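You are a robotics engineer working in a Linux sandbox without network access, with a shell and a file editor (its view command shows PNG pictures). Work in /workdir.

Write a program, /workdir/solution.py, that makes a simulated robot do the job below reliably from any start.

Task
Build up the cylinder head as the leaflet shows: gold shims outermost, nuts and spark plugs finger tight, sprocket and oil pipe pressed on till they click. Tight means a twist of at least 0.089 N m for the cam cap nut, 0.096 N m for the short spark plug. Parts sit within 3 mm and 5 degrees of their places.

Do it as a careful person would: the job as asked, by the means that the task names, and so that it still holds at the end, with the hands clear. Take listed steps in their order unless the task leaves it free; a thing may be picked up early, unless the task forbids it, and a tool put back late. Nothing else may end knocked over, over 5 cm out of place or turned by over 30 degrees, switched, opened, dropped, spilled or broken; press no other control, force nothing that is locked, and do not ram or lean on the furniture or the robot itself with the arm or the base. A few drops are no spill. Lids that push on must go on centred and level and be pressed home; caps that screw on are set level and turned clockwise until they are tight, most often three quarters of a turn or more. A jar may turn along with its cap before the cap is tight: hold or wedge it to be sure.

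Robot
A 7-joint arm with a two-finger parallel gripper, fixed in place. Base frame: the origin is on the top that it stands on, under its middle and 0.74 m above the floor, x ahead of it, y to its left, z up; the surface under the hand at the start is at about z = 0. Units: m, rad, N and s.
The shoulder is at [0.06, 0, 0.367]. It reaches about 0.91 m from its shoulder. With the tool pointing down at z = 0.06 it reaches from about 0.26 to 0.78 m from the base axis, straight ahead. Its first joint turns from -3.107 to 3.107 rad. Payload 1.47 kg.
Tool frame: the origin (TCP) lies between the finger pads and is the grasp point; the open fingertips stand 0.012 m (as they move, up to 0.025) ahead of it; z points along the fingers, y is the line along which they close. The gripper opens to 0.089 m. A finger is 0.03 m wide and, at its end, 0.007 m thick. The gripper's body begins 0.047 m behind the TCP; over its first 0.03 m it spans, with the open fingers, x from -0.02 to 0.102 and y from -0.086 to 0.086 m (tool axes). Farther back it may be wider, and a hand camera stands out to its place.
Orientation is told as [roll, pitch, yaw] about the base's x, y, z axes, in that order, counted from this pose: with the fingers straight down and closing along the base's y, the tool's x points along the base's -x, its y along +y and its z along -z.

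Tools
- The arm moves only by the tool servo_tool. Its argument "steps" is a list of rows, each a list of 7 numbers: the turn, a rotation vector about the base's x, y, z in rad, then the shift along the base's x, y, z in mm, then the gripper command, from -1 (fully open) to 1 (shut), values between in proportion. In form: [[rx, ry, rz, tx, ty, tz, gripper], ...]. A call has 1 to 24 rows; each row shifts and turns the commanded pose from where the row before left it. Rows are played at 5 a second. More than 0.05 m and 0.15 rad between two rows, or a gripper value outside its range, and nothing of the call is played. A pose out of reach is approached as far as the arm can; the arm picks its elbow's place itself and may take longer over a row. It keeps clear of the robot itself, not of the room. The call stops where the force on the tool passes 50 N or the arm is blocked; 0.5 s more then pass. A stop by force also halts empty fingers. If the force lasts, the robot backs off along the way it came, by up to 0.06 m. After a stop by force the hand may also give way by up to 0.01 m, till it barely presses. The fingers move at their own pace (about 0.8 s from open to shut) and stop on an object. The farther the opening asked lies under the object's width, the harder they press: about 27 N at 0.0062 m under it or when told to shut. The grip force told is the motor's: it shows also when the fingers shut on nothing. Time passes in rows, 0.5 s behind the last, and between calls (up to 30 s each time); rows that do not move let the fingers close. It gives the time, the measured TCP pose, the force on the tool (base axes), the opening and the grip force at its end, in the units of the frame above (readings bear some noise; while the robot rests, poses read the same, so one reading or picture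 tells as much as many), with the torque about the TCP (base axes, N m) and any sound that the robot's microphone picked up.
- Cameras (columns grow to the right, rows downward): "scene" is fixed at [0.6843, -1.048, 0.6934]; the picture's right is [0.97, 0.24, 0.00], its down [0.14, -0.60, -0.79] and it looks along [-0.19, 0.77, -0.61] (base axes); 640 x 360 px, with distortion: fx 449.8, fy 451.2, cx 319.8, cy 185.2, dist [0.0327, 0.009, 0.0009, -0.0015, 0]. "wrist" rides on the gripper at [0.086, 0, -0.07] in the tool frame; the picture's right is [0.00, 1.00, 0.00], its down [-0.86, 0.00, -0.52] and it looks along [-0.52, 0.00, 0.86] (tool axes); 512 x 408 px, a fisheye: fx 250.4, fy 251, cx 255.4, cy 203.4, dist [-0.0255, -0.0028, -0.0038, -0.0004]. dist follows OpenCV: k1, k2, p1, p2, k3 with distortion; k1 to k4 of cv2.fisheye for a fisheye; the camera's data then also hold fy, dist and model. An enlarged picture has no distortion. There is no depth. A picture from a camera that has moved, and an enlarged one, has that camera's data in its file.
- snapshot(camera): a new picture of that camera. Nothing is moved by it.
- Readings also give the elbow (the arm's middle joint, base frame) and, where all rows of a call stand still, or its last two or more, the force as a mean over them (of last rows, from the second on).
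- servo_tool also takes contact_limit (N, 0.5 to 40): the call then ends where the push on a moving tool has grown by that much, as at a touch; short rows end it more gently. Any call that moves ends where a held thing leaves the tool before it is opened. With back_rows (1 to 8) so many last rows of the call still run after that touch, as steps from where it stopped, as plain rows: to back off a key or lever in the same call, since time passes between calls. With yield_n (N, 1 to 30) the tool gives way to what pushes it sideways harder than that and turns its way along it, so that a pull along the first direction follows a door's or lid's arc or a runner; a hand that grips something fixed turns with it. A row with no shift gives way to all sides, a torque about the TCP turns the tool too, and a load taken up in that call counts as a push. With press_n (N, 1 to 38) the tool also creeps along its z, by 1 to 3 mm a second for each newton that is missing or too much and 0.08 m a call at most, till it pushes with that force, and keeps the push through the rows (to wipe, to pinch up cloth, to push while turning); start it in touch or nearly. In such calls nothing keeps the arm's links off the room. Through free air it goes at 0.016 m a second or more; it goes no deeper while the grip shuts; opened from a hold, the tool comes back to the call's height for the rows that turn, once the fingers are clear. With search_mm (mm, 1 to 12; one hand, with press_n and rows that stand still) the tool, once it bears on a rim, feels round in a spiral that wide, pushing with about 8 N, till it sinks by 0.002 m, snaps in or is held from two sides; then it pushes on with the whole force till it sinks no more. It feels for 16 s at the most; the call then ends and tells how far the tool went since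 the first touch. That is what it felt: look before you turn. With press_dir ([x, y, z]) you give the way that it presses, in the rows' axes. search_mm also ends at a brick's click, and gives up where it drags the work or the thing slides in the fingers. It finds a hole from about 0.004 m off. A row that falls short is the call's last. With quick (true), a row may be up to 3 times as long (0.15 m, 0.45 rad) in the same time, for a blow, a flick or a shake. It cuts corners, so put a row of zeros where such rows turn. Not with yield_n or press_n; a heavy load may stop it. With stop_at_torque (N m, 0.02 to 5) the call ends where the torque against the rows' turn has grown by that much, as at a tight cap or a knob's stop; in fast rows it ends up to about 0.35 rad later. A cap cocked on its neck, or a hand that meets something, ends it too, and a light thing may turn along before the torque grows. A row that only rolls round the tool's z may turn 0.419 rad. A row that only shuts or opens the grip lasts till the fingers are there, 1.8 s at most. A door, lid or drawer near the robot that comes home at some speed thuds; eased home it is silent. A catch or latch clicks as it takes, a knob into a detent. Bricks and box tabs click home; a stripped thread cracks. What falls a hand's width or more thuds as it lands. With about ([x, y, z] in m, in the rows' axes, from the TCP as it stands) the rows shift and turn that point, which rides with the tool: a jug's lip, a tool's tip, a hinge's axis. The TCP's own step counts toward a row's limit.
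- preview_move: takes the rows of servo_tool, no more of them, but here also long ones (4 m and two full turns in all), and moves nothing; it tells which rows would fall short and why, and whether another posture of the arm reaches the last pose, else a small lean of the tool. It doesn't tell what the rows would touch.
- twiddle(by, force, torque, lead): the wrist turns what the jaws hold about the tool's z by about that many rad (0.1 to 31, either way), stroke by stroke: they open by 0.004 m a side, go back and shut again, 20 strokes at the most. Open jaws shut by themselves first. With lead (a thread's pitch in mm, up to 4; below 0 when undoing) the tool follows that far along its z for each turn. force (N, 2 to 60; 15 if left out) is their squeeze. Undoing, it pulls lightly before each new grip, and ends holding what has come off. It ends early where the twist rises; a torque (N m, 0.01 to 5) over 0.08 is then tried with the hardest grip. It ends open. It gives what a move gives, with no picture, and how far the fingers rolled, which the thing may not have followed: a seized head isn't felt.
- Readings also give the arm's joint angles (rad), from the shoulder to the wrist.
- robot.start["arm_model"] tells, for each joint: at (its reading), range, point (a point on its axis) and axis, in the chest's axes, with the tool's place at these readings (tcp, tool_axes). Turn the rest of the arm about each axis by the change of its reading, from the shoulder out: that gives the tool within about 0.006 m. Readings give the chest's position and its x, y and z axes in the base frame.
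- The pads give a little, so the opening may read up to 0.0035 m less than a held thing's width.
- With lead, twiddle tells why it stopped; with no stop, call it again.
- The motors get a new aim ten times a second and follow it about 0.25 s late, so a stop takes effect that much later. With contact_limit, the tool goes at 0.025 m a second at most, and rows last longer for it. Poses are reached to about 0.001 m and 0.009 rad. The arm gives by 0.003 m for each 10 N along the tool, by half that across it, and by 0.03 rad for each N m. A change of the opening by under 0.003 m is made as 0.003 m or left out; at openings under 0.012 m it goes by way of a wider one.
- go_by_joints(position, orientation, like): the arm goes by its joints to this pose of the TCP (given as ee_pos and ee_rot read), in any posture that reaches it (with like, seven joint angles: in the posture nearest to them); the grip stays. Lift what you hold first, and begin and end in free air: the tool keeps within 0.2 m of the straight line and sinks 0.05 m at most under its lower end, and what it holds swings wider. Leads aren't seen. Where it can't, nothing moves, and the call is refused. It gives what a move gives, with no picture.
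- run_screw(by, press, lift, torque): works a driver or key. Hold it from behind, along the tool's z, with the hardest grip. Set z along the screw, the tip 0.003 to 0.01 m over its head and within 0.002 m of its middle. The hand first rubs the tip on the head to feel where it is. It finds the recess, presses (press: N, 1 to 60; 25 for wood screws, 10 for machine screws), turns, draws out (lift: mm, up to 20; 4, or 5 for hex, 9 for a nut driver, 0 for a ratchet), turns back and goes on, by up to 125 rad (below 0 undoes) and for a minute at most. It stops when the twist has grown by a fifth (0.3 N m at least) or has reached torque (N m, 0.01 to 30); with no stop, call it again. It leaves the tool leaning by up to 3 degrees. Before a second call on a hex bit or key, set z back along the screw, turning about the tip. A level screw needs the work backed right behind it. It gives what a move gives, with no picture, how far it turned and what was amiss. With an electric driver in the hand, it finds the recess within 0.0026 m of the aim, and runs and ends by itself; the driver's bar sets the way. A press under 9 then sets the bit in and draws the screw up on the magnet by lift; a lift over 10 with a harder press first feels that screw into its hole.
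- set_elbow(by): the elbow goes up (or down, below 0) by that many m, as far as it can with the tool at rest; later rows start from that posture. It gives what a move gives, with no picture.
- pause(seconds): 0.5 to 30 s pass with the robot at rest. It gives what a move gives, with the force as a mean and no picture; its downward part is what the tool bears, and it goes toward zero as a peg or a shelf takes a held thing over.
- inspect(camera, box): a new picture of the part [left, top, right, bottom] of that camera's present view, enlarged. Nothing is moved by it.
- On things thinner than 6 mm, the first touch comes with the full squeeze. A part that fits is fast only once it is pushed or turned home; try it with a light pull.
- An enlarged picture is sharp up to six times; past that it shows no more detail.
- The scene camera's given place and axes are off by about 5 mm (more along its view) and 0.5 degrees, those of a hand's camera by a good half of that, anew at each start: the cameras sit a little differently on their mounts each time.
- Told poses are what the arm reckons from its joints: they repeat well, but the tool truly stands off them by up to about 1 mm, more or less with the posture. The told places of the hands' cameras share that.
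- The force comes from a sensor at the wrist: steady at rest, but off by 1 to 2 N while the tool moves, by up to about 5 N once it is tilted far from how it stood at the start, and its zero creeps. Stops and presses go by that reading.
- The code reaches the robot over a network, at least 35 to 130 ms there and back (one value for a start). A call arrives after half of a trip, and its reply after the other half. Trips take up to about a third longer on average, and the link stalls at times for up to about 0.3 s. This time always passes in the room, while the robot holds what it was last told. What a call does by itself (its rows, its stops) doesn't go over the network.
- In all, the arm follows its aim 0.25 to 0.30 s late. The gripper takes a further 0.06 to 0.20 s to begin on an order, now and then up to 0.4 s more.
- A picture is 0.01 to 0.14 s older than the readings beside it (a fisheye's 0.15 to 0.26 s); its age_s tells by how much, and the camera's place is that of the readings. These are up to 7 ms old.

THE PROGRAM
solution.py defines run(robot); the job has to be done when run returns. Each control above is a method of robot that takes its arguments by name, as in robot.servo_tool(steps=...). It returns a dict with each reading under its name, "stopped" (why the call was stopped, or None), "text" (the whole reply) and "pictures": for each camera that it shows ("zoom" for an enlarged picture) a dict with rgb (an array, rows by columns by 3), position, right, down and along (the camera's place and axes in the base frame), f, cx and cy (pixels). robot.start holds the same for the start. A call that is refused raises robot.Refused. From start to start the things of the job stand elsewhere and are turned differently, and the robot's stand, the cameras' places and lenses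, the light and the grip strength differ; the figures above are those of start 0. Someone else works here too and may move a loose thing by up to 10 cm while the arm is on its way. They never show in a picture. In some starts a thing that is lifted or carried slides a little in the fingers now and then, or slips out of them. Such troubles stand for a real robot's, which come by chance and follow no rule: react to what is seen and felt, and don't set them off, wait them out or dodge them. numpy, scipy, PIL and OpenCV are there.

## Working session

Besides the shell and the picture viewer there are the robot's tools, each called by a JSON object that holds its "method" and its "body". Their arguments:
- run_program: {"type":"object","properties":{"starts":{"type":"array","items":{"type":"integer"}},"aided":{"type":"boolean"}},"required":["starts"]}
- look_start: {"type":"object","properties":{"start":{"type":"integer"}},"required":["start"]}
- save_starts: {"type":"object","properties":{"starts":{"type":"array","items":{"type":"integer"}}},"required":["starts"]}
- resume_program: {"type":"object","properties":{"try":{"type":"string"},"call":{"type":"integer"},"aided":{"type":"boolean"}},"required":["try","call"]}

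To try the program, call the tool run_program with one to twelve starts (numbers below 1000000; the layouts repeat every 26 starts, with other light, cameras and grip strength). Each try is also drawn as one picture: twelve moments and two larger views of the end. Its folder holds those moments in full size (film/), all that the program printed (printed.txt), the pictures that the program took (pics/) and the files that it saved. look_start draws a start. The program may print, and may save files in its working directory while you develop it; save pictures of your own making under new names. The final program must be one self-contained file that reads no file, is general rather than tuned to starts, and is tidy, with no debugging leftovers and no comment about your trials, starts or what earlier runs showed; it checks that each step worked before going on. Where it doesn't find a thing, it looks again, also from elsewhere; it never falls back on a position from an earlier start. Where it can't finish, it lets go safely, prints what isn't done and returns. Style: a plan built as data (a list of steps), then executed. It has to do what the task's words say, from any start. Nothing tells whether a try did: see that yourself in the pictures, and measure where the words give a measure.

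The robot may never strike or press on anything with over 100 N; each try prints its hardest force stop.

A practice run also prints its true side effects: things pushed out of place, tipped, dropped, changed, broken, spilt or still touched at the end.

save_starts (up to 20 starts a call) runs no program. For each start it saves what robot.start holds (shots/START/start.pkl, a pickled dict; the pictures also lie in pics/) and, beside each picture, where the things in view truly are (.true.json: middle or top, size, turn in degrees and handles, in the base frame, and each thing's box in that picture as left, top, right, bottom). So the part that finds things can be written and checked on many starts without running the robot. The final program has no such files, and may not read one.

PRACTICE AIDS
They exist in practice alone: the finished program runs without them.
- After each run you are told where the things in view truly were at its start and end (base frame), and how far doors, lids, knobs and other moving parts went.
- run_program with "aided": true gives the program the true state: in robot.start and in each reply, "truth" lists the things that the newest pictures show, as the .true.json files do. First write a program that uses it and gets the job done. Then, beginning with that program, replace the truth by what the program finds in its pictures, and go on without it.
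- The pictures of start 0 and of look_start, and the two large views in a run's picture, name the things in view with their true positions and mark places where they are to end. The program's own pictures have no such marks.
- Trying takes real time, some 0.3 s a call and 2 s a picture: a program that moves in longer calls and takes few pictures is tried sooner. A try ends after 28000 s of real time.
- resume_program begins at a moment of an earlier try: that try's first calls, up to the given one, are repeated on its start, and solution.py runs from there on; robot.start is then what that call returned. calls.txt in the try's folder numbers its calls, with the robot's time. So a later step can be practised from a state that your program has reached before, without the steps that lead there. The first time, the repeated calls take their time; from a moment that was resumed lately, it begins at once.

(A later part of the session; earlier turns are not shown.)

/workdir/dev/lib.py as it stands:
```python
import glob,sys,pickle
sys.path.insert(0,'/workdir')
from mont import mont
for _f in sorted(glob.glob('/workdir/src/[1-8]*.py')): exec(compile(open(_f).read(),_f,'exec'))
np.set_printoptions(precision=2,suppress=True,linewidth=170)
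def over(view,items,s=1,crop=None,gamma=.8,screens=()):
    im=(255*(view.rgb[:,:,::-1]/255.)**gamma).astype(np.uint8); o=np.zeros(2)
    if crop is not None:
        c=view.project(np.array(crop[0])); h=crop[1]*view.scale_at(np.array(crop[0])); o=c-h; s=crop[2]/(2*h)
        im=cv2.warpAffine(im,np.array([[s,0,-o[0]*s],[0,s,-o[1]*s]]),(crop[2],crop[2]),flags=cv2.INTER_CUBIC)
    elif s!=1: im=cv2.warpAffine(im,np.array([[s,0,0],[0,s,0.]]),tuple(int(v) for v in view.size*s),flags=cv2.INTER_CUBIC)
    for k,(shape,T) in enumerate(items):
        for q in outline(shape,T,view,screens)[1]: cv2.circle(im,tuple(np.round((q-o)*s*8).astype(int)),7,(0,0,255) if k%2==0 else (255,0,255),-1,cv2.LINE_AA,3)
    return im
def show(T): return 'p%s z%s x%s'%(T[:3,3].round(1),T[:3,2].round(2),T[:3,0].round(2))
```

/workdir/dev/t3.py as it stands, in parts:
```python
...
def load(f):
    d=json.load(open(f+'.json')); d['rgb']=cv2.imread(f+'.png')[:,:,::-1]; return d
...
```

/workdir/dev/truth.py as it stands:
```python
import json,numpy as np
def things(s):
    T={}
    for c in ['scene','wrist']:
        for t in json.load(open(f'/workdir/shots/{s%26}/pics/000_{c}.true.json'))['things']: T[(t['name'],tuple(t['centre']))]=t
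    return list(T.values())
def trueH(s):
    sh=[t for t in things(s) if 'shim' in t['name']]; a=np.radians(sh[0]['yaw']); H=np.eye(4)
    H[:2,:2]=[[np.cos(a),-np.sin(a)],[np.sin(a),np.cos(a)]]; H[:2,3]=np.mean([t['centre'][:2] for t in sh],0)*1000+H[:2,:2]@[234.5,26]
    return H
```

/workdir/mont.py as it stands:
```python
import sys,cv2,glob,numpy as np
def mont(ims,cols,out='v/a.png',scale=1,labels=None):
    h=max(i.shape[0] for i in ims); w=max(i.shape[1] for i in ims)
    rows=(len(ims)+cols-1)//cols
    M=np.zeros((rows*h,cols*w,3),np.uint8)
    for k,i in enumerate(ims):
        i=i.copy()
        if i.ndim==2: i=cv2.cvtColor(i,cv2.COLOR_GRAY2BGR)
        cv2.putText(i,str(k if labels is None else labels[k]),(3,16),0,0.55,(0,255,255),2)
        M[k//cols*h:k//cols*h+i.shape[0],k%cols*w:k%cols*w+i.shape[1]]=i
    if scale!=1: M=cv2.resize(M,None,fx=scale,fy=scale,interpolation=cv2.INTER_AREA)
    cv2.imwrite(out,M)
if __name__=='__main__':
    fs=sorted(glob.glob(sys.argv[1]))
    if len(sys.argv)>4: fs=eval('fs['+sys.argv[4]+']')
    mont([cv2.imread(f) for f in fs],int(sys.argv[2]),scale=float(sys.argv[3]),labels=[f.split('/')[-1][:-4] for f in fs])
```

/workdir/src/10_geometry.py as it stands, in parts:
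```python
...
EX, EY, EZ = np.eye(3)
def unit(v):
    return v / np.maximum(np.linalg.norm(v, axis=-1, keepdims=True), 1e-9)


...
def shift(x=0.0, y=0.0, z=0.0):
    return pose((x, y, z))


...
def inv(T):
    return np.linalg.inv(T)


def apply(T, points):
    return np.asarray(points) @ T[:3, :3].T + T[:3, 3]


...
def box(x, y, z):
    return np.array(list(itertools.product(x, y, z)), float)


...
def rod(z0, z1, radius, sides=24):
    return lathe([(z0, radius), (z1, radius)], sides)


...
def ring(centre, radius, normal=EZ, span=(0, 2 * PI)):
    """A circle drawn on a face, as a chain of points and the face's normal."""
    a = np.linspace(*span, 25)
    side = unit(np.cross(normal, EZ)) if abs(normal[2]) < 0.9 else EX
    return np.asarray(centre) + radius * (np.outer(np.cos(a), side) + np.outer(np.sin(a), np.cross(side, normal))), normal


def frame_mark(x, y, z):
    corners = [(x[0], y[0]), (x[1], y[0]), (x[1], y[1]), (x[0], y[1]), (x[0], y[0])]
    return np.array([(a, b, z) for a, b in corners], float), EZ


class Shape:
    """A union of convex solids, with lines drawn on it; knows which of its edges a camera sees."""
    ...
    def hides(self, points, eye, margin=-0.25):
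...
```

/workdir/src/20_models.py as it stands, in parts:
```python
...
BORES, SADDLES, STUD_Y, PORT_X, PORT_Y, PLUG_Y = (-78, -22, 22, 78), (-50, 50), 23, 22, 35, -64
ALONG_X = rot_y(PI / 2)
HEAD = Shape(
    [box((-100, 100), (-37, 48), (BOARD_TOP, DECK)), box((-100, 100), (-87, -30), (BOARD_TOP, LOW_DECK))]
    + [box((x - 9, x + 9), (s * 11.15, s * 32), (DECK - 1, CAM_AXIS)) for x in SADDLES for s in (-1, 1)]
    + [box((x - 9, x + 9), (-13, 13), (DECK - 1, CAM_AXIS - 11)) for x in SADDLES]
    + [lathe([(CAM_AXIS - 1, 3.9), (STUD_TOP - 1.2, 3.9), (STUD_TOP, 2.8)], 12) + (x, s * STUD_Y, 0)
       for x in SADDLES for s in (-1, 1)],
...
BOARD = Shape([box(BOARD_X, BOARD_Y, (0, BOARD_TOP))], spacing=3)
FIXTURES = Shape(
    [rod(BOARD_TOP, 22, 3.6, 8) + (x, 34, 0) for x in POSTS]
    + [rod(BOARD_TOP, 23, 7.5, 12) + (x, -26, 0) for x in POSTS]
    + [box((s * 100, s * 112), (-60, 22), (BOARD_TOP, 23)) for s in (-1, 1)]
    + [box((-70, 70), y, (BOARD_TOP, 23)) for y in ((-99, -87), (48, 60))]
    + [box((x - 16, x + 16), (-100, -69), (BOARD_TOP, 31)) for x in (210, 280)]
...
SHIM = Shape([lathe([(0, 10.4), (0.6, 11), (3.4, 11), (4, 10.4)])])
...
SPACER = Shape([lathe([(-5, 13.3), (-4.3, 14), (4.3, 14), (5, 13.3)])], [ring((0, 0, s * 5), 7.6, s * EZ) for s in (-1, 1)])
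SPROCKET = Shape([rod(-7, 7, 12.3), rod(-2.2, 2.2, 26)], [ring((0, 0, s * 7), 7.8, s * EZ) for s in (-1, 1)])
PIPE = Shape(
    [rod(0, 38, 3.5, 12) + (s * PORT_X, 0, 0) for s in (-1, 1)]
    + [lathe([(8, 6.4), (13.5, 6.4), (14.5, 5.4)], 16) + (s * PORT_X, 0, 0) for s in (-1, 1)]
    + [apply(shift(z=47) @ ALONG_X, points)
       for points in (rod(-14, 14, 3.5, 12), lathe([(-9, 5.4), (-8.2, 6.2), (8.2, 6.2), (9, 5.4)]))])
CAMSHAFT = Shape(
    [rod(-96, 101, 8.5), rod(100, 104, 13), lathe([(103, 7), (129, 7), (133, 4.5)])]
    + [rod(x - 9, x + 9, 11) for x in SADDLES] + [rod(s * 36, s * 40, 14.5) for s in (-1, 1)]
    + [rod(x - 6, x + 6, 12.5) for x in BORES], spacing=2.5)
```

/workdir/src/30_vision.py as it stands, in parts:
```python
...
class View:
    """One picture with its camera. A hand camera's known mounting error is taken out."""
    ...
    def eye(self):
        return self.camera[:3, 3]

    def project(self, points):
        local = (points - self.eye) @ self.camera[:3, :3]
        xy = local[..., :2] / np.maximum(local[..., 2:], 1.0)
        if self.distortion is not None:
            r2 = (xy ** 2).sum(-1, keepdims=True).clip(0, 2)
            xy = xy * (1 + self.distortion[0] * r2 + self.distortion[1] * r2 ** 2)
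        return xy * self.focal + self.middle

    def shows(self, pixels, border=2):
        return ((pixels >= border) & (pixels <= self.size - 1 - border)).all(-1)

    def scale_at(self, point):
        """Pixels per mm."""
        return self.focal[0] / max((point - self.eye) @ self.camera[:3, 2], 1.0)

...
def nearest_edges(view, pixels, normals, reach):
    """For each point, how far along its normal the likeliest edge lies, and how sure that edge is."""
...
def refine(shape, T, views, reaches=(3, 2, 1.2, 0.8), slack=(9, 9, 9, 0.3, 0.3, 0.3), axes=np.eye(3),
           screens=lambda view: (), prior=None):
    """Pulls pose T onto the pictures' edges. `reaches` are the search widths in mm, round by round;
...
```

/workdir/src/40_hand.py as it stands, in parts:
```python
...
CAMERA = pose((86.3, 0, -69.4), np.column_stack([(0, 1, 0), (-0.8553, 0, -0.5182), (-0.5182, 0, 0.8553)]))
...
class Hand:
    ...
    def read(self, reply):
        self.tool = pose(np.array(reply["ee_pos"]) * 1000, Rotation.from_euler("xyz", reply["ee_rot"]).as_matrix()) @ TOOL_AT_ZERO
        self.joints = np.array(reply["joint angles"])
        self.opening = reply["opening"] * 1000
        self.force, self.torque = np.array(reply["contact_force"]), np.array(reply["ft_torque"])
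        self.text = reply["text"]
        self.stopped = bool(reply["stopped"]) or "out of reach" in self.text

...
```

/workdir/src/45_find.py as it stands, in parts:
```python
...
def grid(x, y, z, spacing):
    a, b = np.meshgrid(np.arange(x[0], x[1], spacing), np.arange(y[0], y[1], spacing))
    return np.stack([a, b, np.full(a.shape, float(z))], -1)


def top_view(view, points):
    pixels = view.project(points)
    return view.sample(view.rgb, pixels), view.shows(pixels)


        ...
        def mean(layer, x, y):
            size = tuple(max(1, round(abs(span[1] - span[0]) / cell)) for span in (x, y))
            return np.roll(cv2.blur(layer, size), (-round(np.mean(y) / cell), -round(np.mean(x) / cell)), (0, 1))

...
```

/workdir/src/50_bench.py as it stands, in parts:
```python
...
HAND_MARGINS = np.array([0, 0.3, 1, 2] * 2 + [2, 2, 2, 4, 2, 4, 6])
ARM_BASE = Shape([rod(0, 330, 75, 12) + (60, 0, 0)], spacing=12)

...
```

View /workdir/v/a.png

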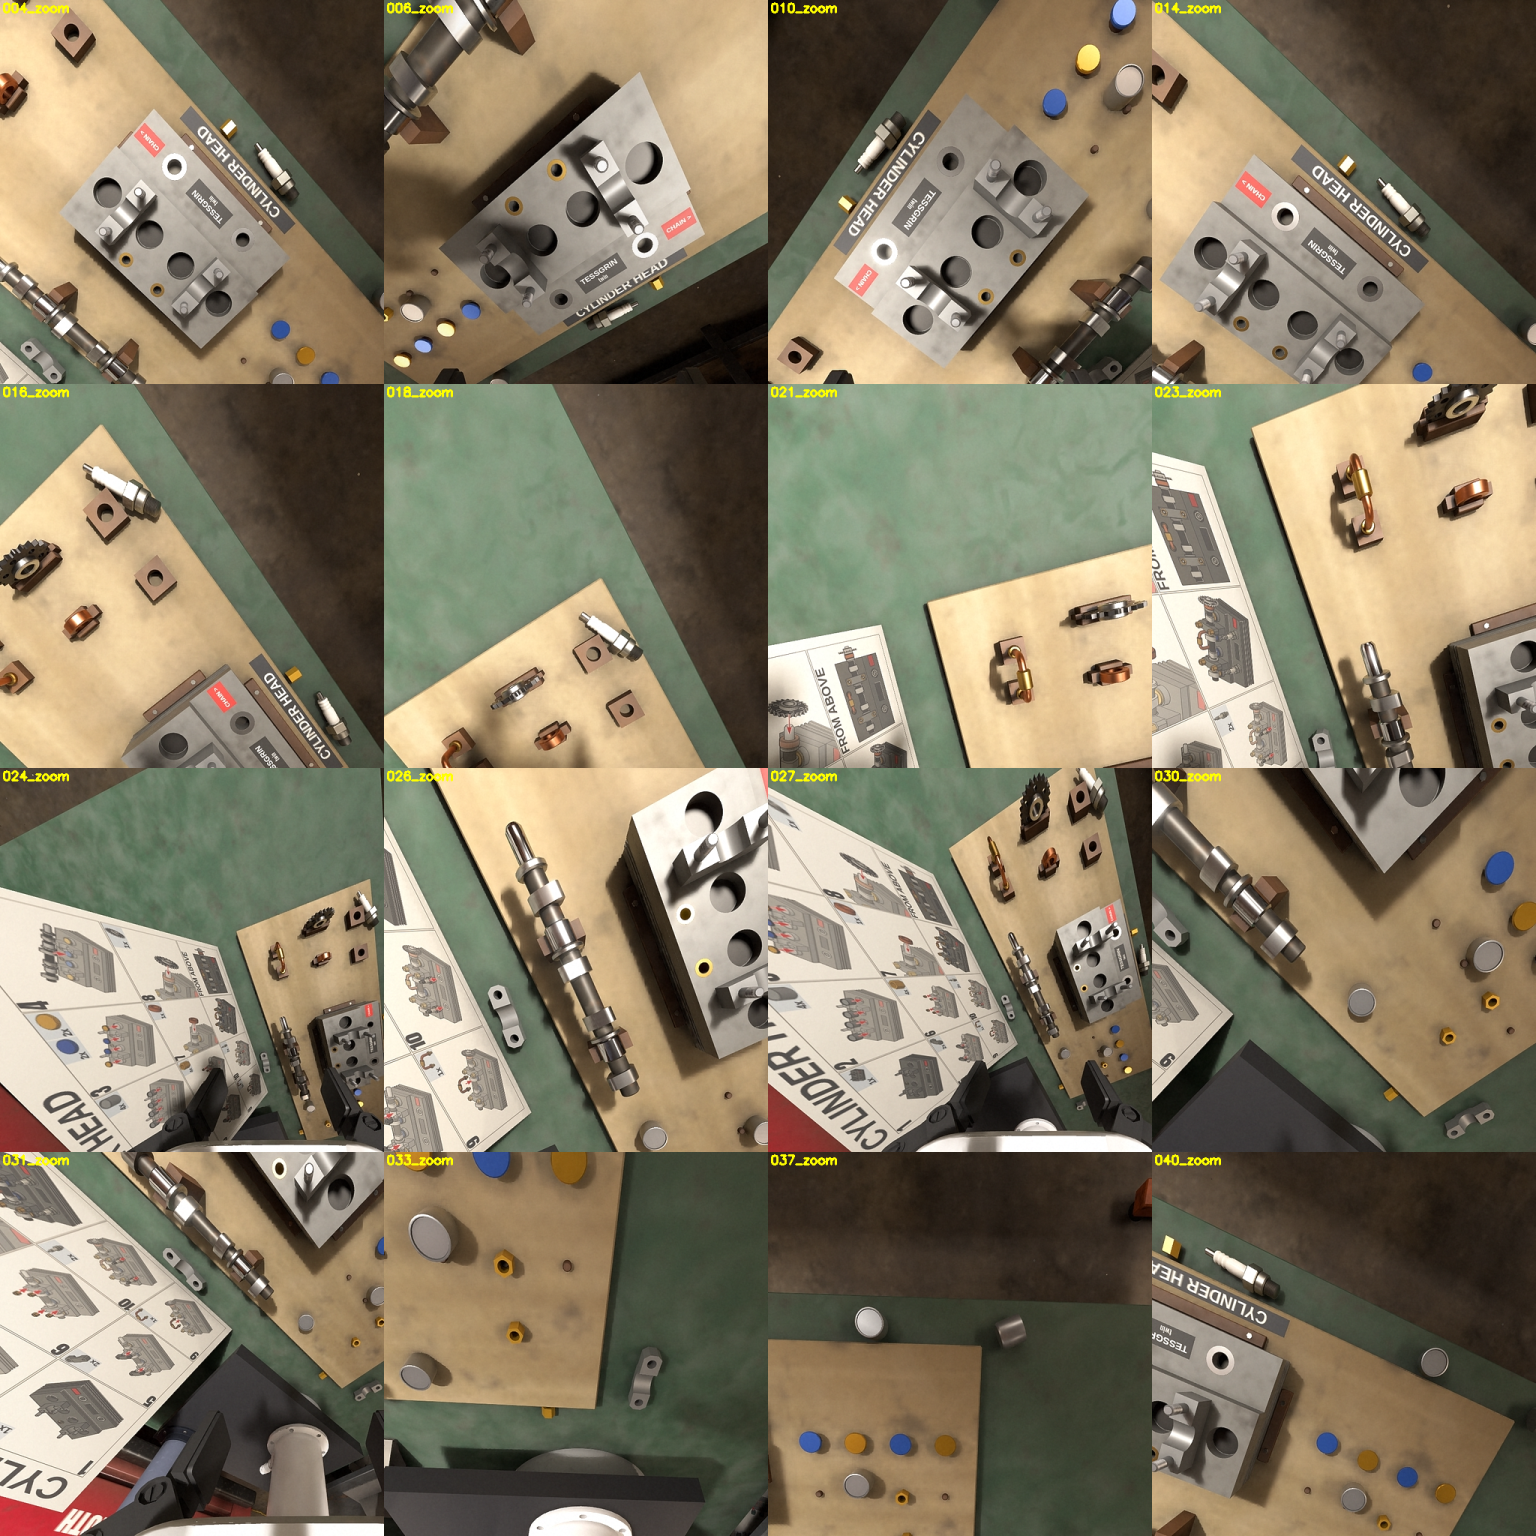

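```bash
cd /workdir/dev && cat >> lib.py <<'E'
def survey(s,run='*'):
    d=pickle.load(open(sorted(glob.glob(f'/workdir/runs/{run}_start{s}/survey.pkl'))[-1],'rb'))
    d['views']=[]
    for p in d['pics']:
        p['rgb']=cv2.imdecode(p['rgb'],1); v=View(p,d['mounting']); v.tag=p['tag']; v.tool=v.told@inv(CAMERA); d['views'].append(v)
    return d
E
cat > t11.py <<'E'
from lib import *
ims=[]
def tv(v,z,lab):
    a=grid((-300,300),(-300,300),z,1.5); rgb,seen=top_view(v,a); im=(255*((rgb*seen[...,None])[:,:,::-1]/255.)**.6).astype(np.uint8).copy()
    for k in range(0,400,100//3*1+0): pass
    for c in range(-300,301,100):
        p=int((c+300)/1.5); im[p%400,::4]=(0,255,255); im[::4,p%400]=(0,255,255)
    ims.append(im)
d=survey(6)
for k in (11,12,13): tv(d['views'][k],100,k)
for s in (6,5,7,14,16,19,22,25,10):
    st=pickle.load(open(f'/workdir/shots/{s}/start.pkl','rb')); tv(View(st['pictures']['scene']),100,s)
mont(ims,4,'../v/a.png')
E
python3 t11.py
```

```text
(no output)
```

View /workdir/v/a.png

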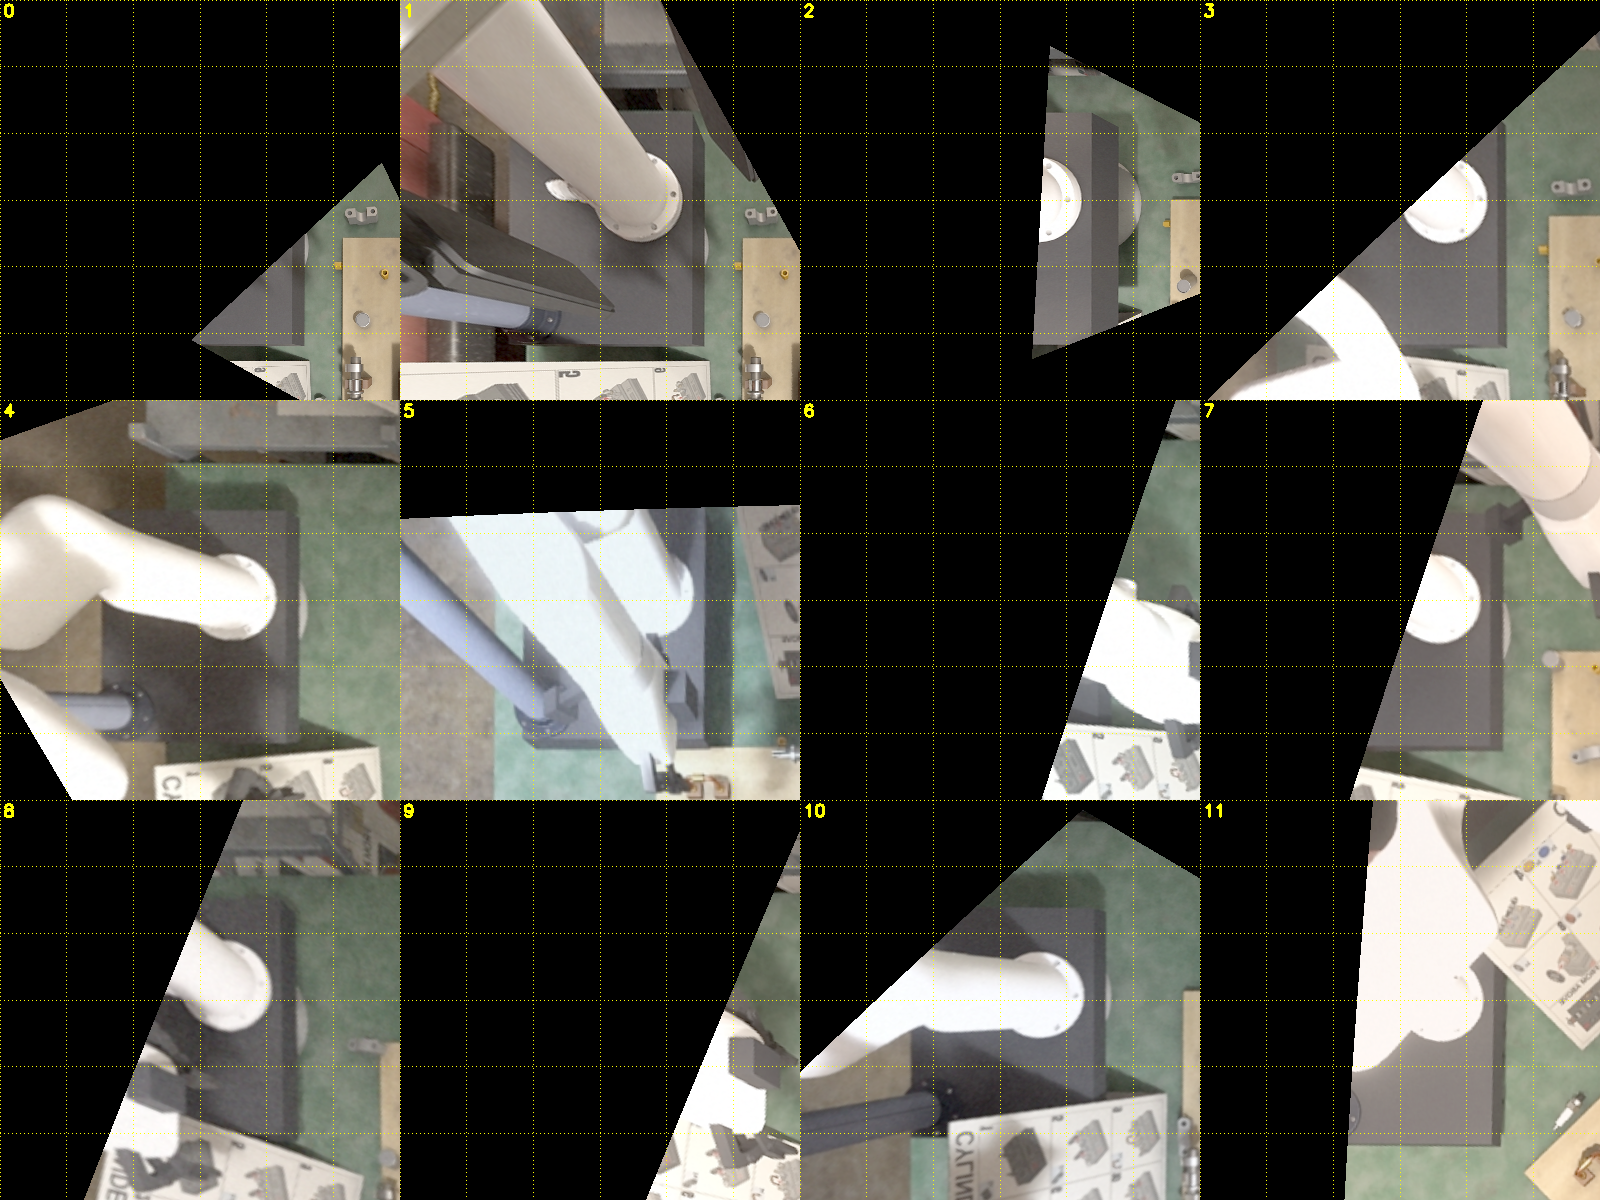

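```bash
cd /workdir && python3 - <<'E'
s=open('src/50_bench.py').read()
s=s.replace("ARM_BASE = Shape([rod(0, 330, 75, 12) + (60, 0, 0)], spacing=12)","ARM_BASE = Shape([rod(100, 330, 68, 12) + (60, 0, 0), box((-140, 142), (-135, 220), (0, 102))], spacing=10)")
open('src/50_bench.py','w').write(s)
E
cd dev; cat > t12.py <<'E'
from lib import *
# each fixture's offset from the model, over all survey views of several starts
items={}
for k,h in enumerate(FIXTURES.hulls): items['fx%d'%k]=(Shape([h.points],spacing=1),np.eye(4))
items.update(shim=(SHIM,shift(-258,-26,23)),spacer=(SPACER,shift(225,4,35)@ALONG_X),sprocket=(SPROCKET,shift(290,4,48)@ALONG_X),pipe=(PIPE,shift(250,99,20.5)),cam=(CAMSHAFT,shift(0,132,75)@ALONG_X),board=(BOARD,np.eye(4)))
D=[survey(s) for s in (0,3,6,8,15,24)]
for k,(sh,T) in items.items():
    R=[]
    for d in D:
        f=refine(sh,d['head']@T,d['views'],(3,2,1.5,1),slack=(5,5,5,.003,.003,.01)); R.append([*((inv(d['head'])@f.pose)[:3,3]-T[:3,3]),f.match])
    print(k,sh.corners.min(0).round(0),sh.corners.max(0).round(0),np.median(R,0),np.std(R,0)[:3].round(1))
d=D[2]; H=d['head']; it=[(FIXTURES,H)]+[(sh,H@T) for k,(sh,T) in items.items() if k[:2]!='fx']
mont([over(d['views'][i],it,crop=(apply(H,p),r,512)) for i,p,r in ((4,(255,-20,25),100),(7,(255,50,25),100),(9,(10,130,60),125),(3,(0,-40,25),130),(15,(-220,0,20),100),(1,(0,90,20),100))],3,'../v/a.png')
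E
python3 t12.py
```

```text
fx0 [-309.   30.   15.] [-301.   38.   22.] [ 0.13 -1.12 -0.96  0.57] [0.4 0.6 0.8]
fx1 [-262.   30.   15.] [-254.   38.   22.] [-0.31 -1.37 -0.85  0.55] [0.4 0.5 1.8]
fx2 [-215.   30.   15.] [-207.   38.   22.] [-0.1  -0.84 -1.54  0.52] [0.3 0.4 0.9]
fx3 [-168.   30.   15.] [-160.   38.   22.] [-0.4  -0.91 -1.43  0.58] [0.5 0.4 1.2]
fx4 [-312.  -34.   15.] [-298.  -18.   23.] [1.22 0.94 1.58 0.34] [1.7 0.9 2.6]
fx5 [-266.  -34.   15.] [-250.  -18.   23.] [-0.67 -0.59 -1.33  0.29] [1.7 1.1 2.5]
fx6 [-218.  -34.   15.] [-204.  -18.   23.] [ 0.5   0.83 -0.48  0.28] [0.6 0.8 0.9]
fx7 [-172.  -34.   15.] [-156.  -18.   23.] [1.35 1.98 1.48 0.27] [0.5 0.1 0.9]
fx8 [-112.  -60.   15.] [-100.   22.   23.] [-0.68 -0.06 -0.12  0.32] [0.3 0.5 2.1]
fx9 [100. -60.  15.] [112.  22.  23.] [ 0.68  0.42 -0.59  0.31] [0.2 0.3 0.9]
fx10 [-70. -99.  15.] [ 70. -87.  23.] [-0.01 -0.37  0.68  0.44] [0.2 0.1 1.9]
fx11 [-70.  48.  15.] [70. 60. 23.] [-0.05  0.42 -1.4   0.39] [0.7 0.4 1.1]
fx12 [ 194. -100.   15.] [226. -69.  31.] [-0.27  2.31  0.97  0.44] [0.9 0.6 2.1]
fx13 [ 264. -100.   15.] [296. -69.  31.] [0.5  1.67 1.09 0.45] [0.4 0.6 1.8]
fx14 [-57. 114.  15.] [-43. 150.  72.] [ 0.19 -1.99 -0.12  0.52] [0.6 0.5 0.9]
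fx15 [ 43. 114.  15.] [ 57. 150.  72.] [-0.04 -2.03  0.22  0.53] [0.4 0.4 1.1]
fx16 [216.  87.  15.] [240. 111.  28.] [-0.39 -1.33  0.32  0.58] [0.7 0.2 0.4]
fx17 [260.  87.  15.] [284. 111.  28.] [-0.05 -1.   -0.05  0.52] [0.7 0.7 0.6]
fx18 [214.  -8.  15.] [236.  16.  27.] [-0.14 -0.71  1.25  0.52] [0.4 0.4 1. ]
fx19 [220. -19.  15.] [230.  27.  27.] [0.2  0.86 0.59 0.42] [0.3 0.8 0.8]
fx20 [280. -22.  15.] [300.  30.  31.] [ 0.09 -1.02  2.67  0.52] [0.5 0.9 1.2]
fx21 [287. -28.  15.] [293.  36.  31.] [ 0.28 -0.59  0.13  0.38] [0.3 1.1 1.1]
shim [-11. -11.   0.] [11. 11.  4.] [ 0.16 -1.43  0.09  0.72] [0.5 0.6 0.4]
spacer [-14. -14.  -5.] [14. 14.  5.] [-0.18 -1.24 -0.62  0.58] [0.4 0.5 0.5]
sprocket [-26. -26.  -7.] [26. 26.  7.] [ 0.   -0.47  0.24  0.51] [0.3 0.3 0.5]
pipe [-28.  -6.   0.] [28.  6. 53.] [-0.1  -1.47  1.12  0.53] [0.8 0.4 0.3]
cam [-14. -14. -96.] [ 14.  14. 133.] [-0.07 -1.22 -0.35  0.53] [0.4 0.2 0.4]
board [-340. -126.    0.] [340. 174.  15.] [-0.08 -1.32 -2.45  0.77] [0.5 0.2 0.7]
```

View /workdir/v/a.png

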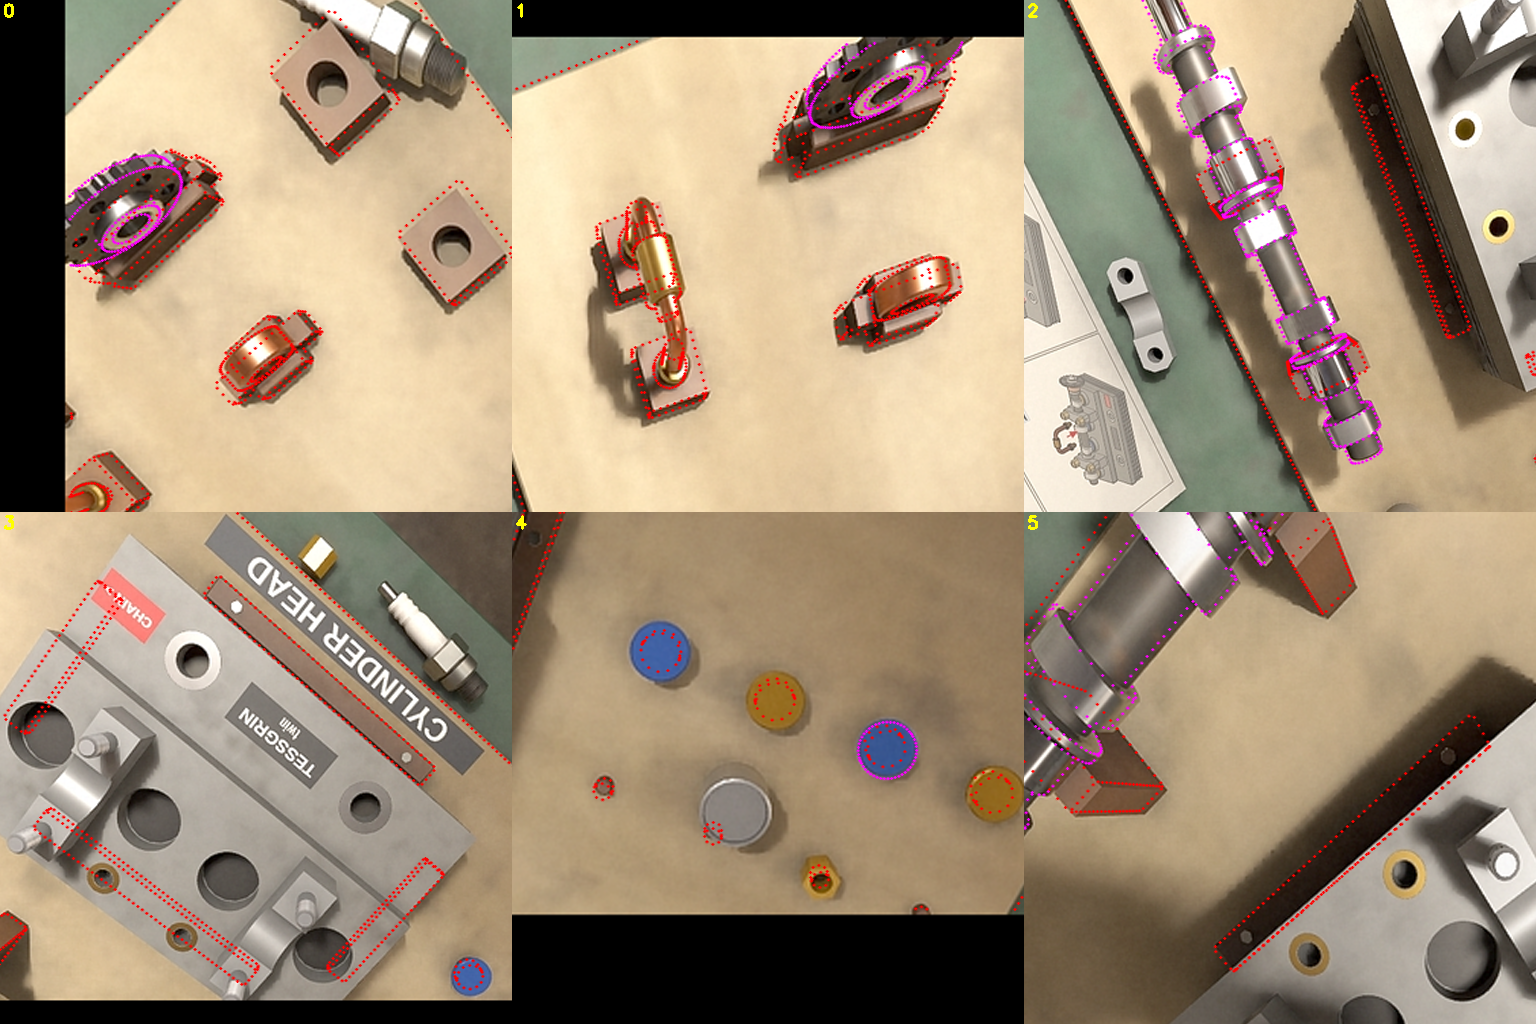

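```bash
cd /workdir/dev && cat > t13.py <<'E'
from lib import *
D=[survey(s) for s in (0,3,6,8,15,24)]
VP=[]
for d in D:
    for v in d['views']:
        if v.tag!='leaf' and v.shows(v.project(apply(d['head'],(0,-20,77))),90):
            f=refine(HEAD,d['head'],[v],(3,2,1.2,.8),slack=(3,3,2,.004,.004,.01))
            if f.match>.6: VP.append((v,f.pose))
print(len(VP))
def line(a,b): return np.linspace(a,b,40),EZ
F={'deck front':line((-100,-37,77),(100,-37,77)),'deck back':line((-100,48,77),(100,48,77)),'deck +end':line((100,-37,77),(100,48,77)),'deck -end':line((-100,-37,77),(-100,48,77)),
'low front':line((-100,-87,60),(100,-87,60)),'low +end':line((100,-87,60),(100,-37,60)),'low -end':line((-100,-87,60),(-100,-37,60)),'step foot':line((-100,-37.01,60),(100,-37.01,60)),
'red':frame_mark((70,98),(-72,-56),60),'dark':frame_mark((-25,25),(-74,-54),60)}
for x in BORES: F['bore%d'%x]=ring((x,0,77),14)
for x in (-22,22):
    for r in (4.22,7.27): F['port%d %.1f'%(x,r)]=ring((x,35,77),r)
for x in SADDLES:
    for r in (7.09,12.26): F['plug%d %.1f'%(x,r)]=ring((x,-64,60),r)
    for s in (-1,1): F['sad%d %d'%(x,s)]=frame_mark((x-9,x+9),(s*11.15,s*32),103); F['stud%d %d'%(x,s)]=ring((x,s*23,127),2.8)
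for k,(chain,_) in F.items():
    P=np.vstack([np.linspace(a,b,max(1,int(np.linalg.norm(b-a)/1.5)),endpoint=False)+(b-a)*.01 for a,b in zip(chain,chain[1:])]); Tn=unit(np.roll(P,-1,0)-P); Tn[-1]=Tn[-2]
    out=np.cross(Tn,EZ); out*=np.sign(((P-P.mean(0))*out).sum(1)+1e-9)[:,None]; rows=[];err=[]
    for v,H in VP:
        p=apply(H,P); px=v.project(p); ok=v.shows(px,8)&~HEAD.hides(P,apply(inv(H),v.eye))
        if ok.sum()<3: continue
        n=unit(v.project(p+.1*Tn@H[:3,:3].T)-px)[:,::-1]*(1,-1); o,su=nearest_edges(v,px[ok],n[ok],1.6*v.scale_at(p[0]))
        J=np.column_stack([((v.project(p+.1*e@H[:3,:3].T)-px)*n).sum(1)[ok]*10 for e in (EX,EY,EZ,out*(np.ptp(P,axis=0)[:2].min()>1))])
        rows.append(J*su[:,None]); err.append(o*su)
    J=np.vstack(rows); e=np.concatenate(err); r=least_squares(lambda x:np.r_[J@x-e,x*.3],np.zeros(4),loss='cauchy',f_scale=.5); print(k,r.x,end=' | ')
E
python3 t13.py
```

```text
24
deck front [ 0.    0.01 -0.34  0.  ] | deck back [ 0.    0.1  -0.25  0.  ] | deck +end [ 0.08  0.   -0.26  0.  ] | deck -end [0.12 0.   0.13 0.  ] | low front [ 0.   -0.09 -0.12  0.  ] | low +end [-0.08  0.    0.67  0.  ] | low -end [0.12 0.   0.21 0.  ] | step foot [ 0.   -0.15  0.57  0.  ] | red [-0.01 -0.02  0.34 -0.08] | dark [ 0.02 -0.03  0.31 -0.07] | bore-78 [ 0.07  0.03  0.09 -0.06] | bore-22 [-0.08  0.12 -0.25 -0.06] | bore22 [-0.06  0.14 -0.29 -0.07] | bore78 [-0.06  0.09 -0.03 -0.07] | port-22 4.2 [0.07 0.18 0.34 0.04] | port-22 7.3 [ 0.04 -0.08  0.19 -0.09] | port22 4.2 [-0.02  0.14 -0.2  -0.04] | port22 7.3 [-0.   -0.1   0.14 -0.07] | plug-50 7.1 [ 0.07  0.14 -0.09 -0.16] | plug-50 12.3 [-0.05 -0.02 -0.31  0.1 ] | sad-50 -1 [ 0.01 -0.01 -0.12  0.07] | stud-50 -1 [-0.01  0.07 -0.37 -0.23] | sad-50 1 [0.06 0.04 0.03 0.04] | stud-50 1 [ 0.09  0.09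 -0.04 -0.18] | plug50 7.1 [-0.04  0.17  0.18 -0.04] | plug50 12.3 [ 0.08 -0.09 -0.11 -0.02] | sad50 -1 [-0.09 -0.   -0.14  0.09] | stud50 -1 [-0.1   0.01 -0.73 -0.14] | sad50 1 [-0.1   0.01  0.09  0.07] | stud50 1 [-0.06 -0.08 -0.34 -0.17] | 
```

```bash
cd /workdir/dev && cat > t14.py <<'E'
from lib import *
from truth import *
ims=[];L=[]
for s in (3,6,8,15,24):
    d=survey(s)
    for t in things(s):
        if t['tilt'] and t['name'][:3] not in('twi','thr'):
            c=np.array(t['centre'])*1000
            vs=[v for v in d['views'] if v.tag=='survey' and v.shows(v.project(c),25)]
            for v in vs[:2]: ims.append(over(v,[],crop=(c,38 if 'bear' in t['name'] else 24,190))); L.append(f"{s} {t['name'].split()[-1][:3]} {t['tilt']} n{len(vs)}")
mont(ims,8,'../v/a.png',labels=L)
E
python3 t14.py
```

```text
(no output)
```

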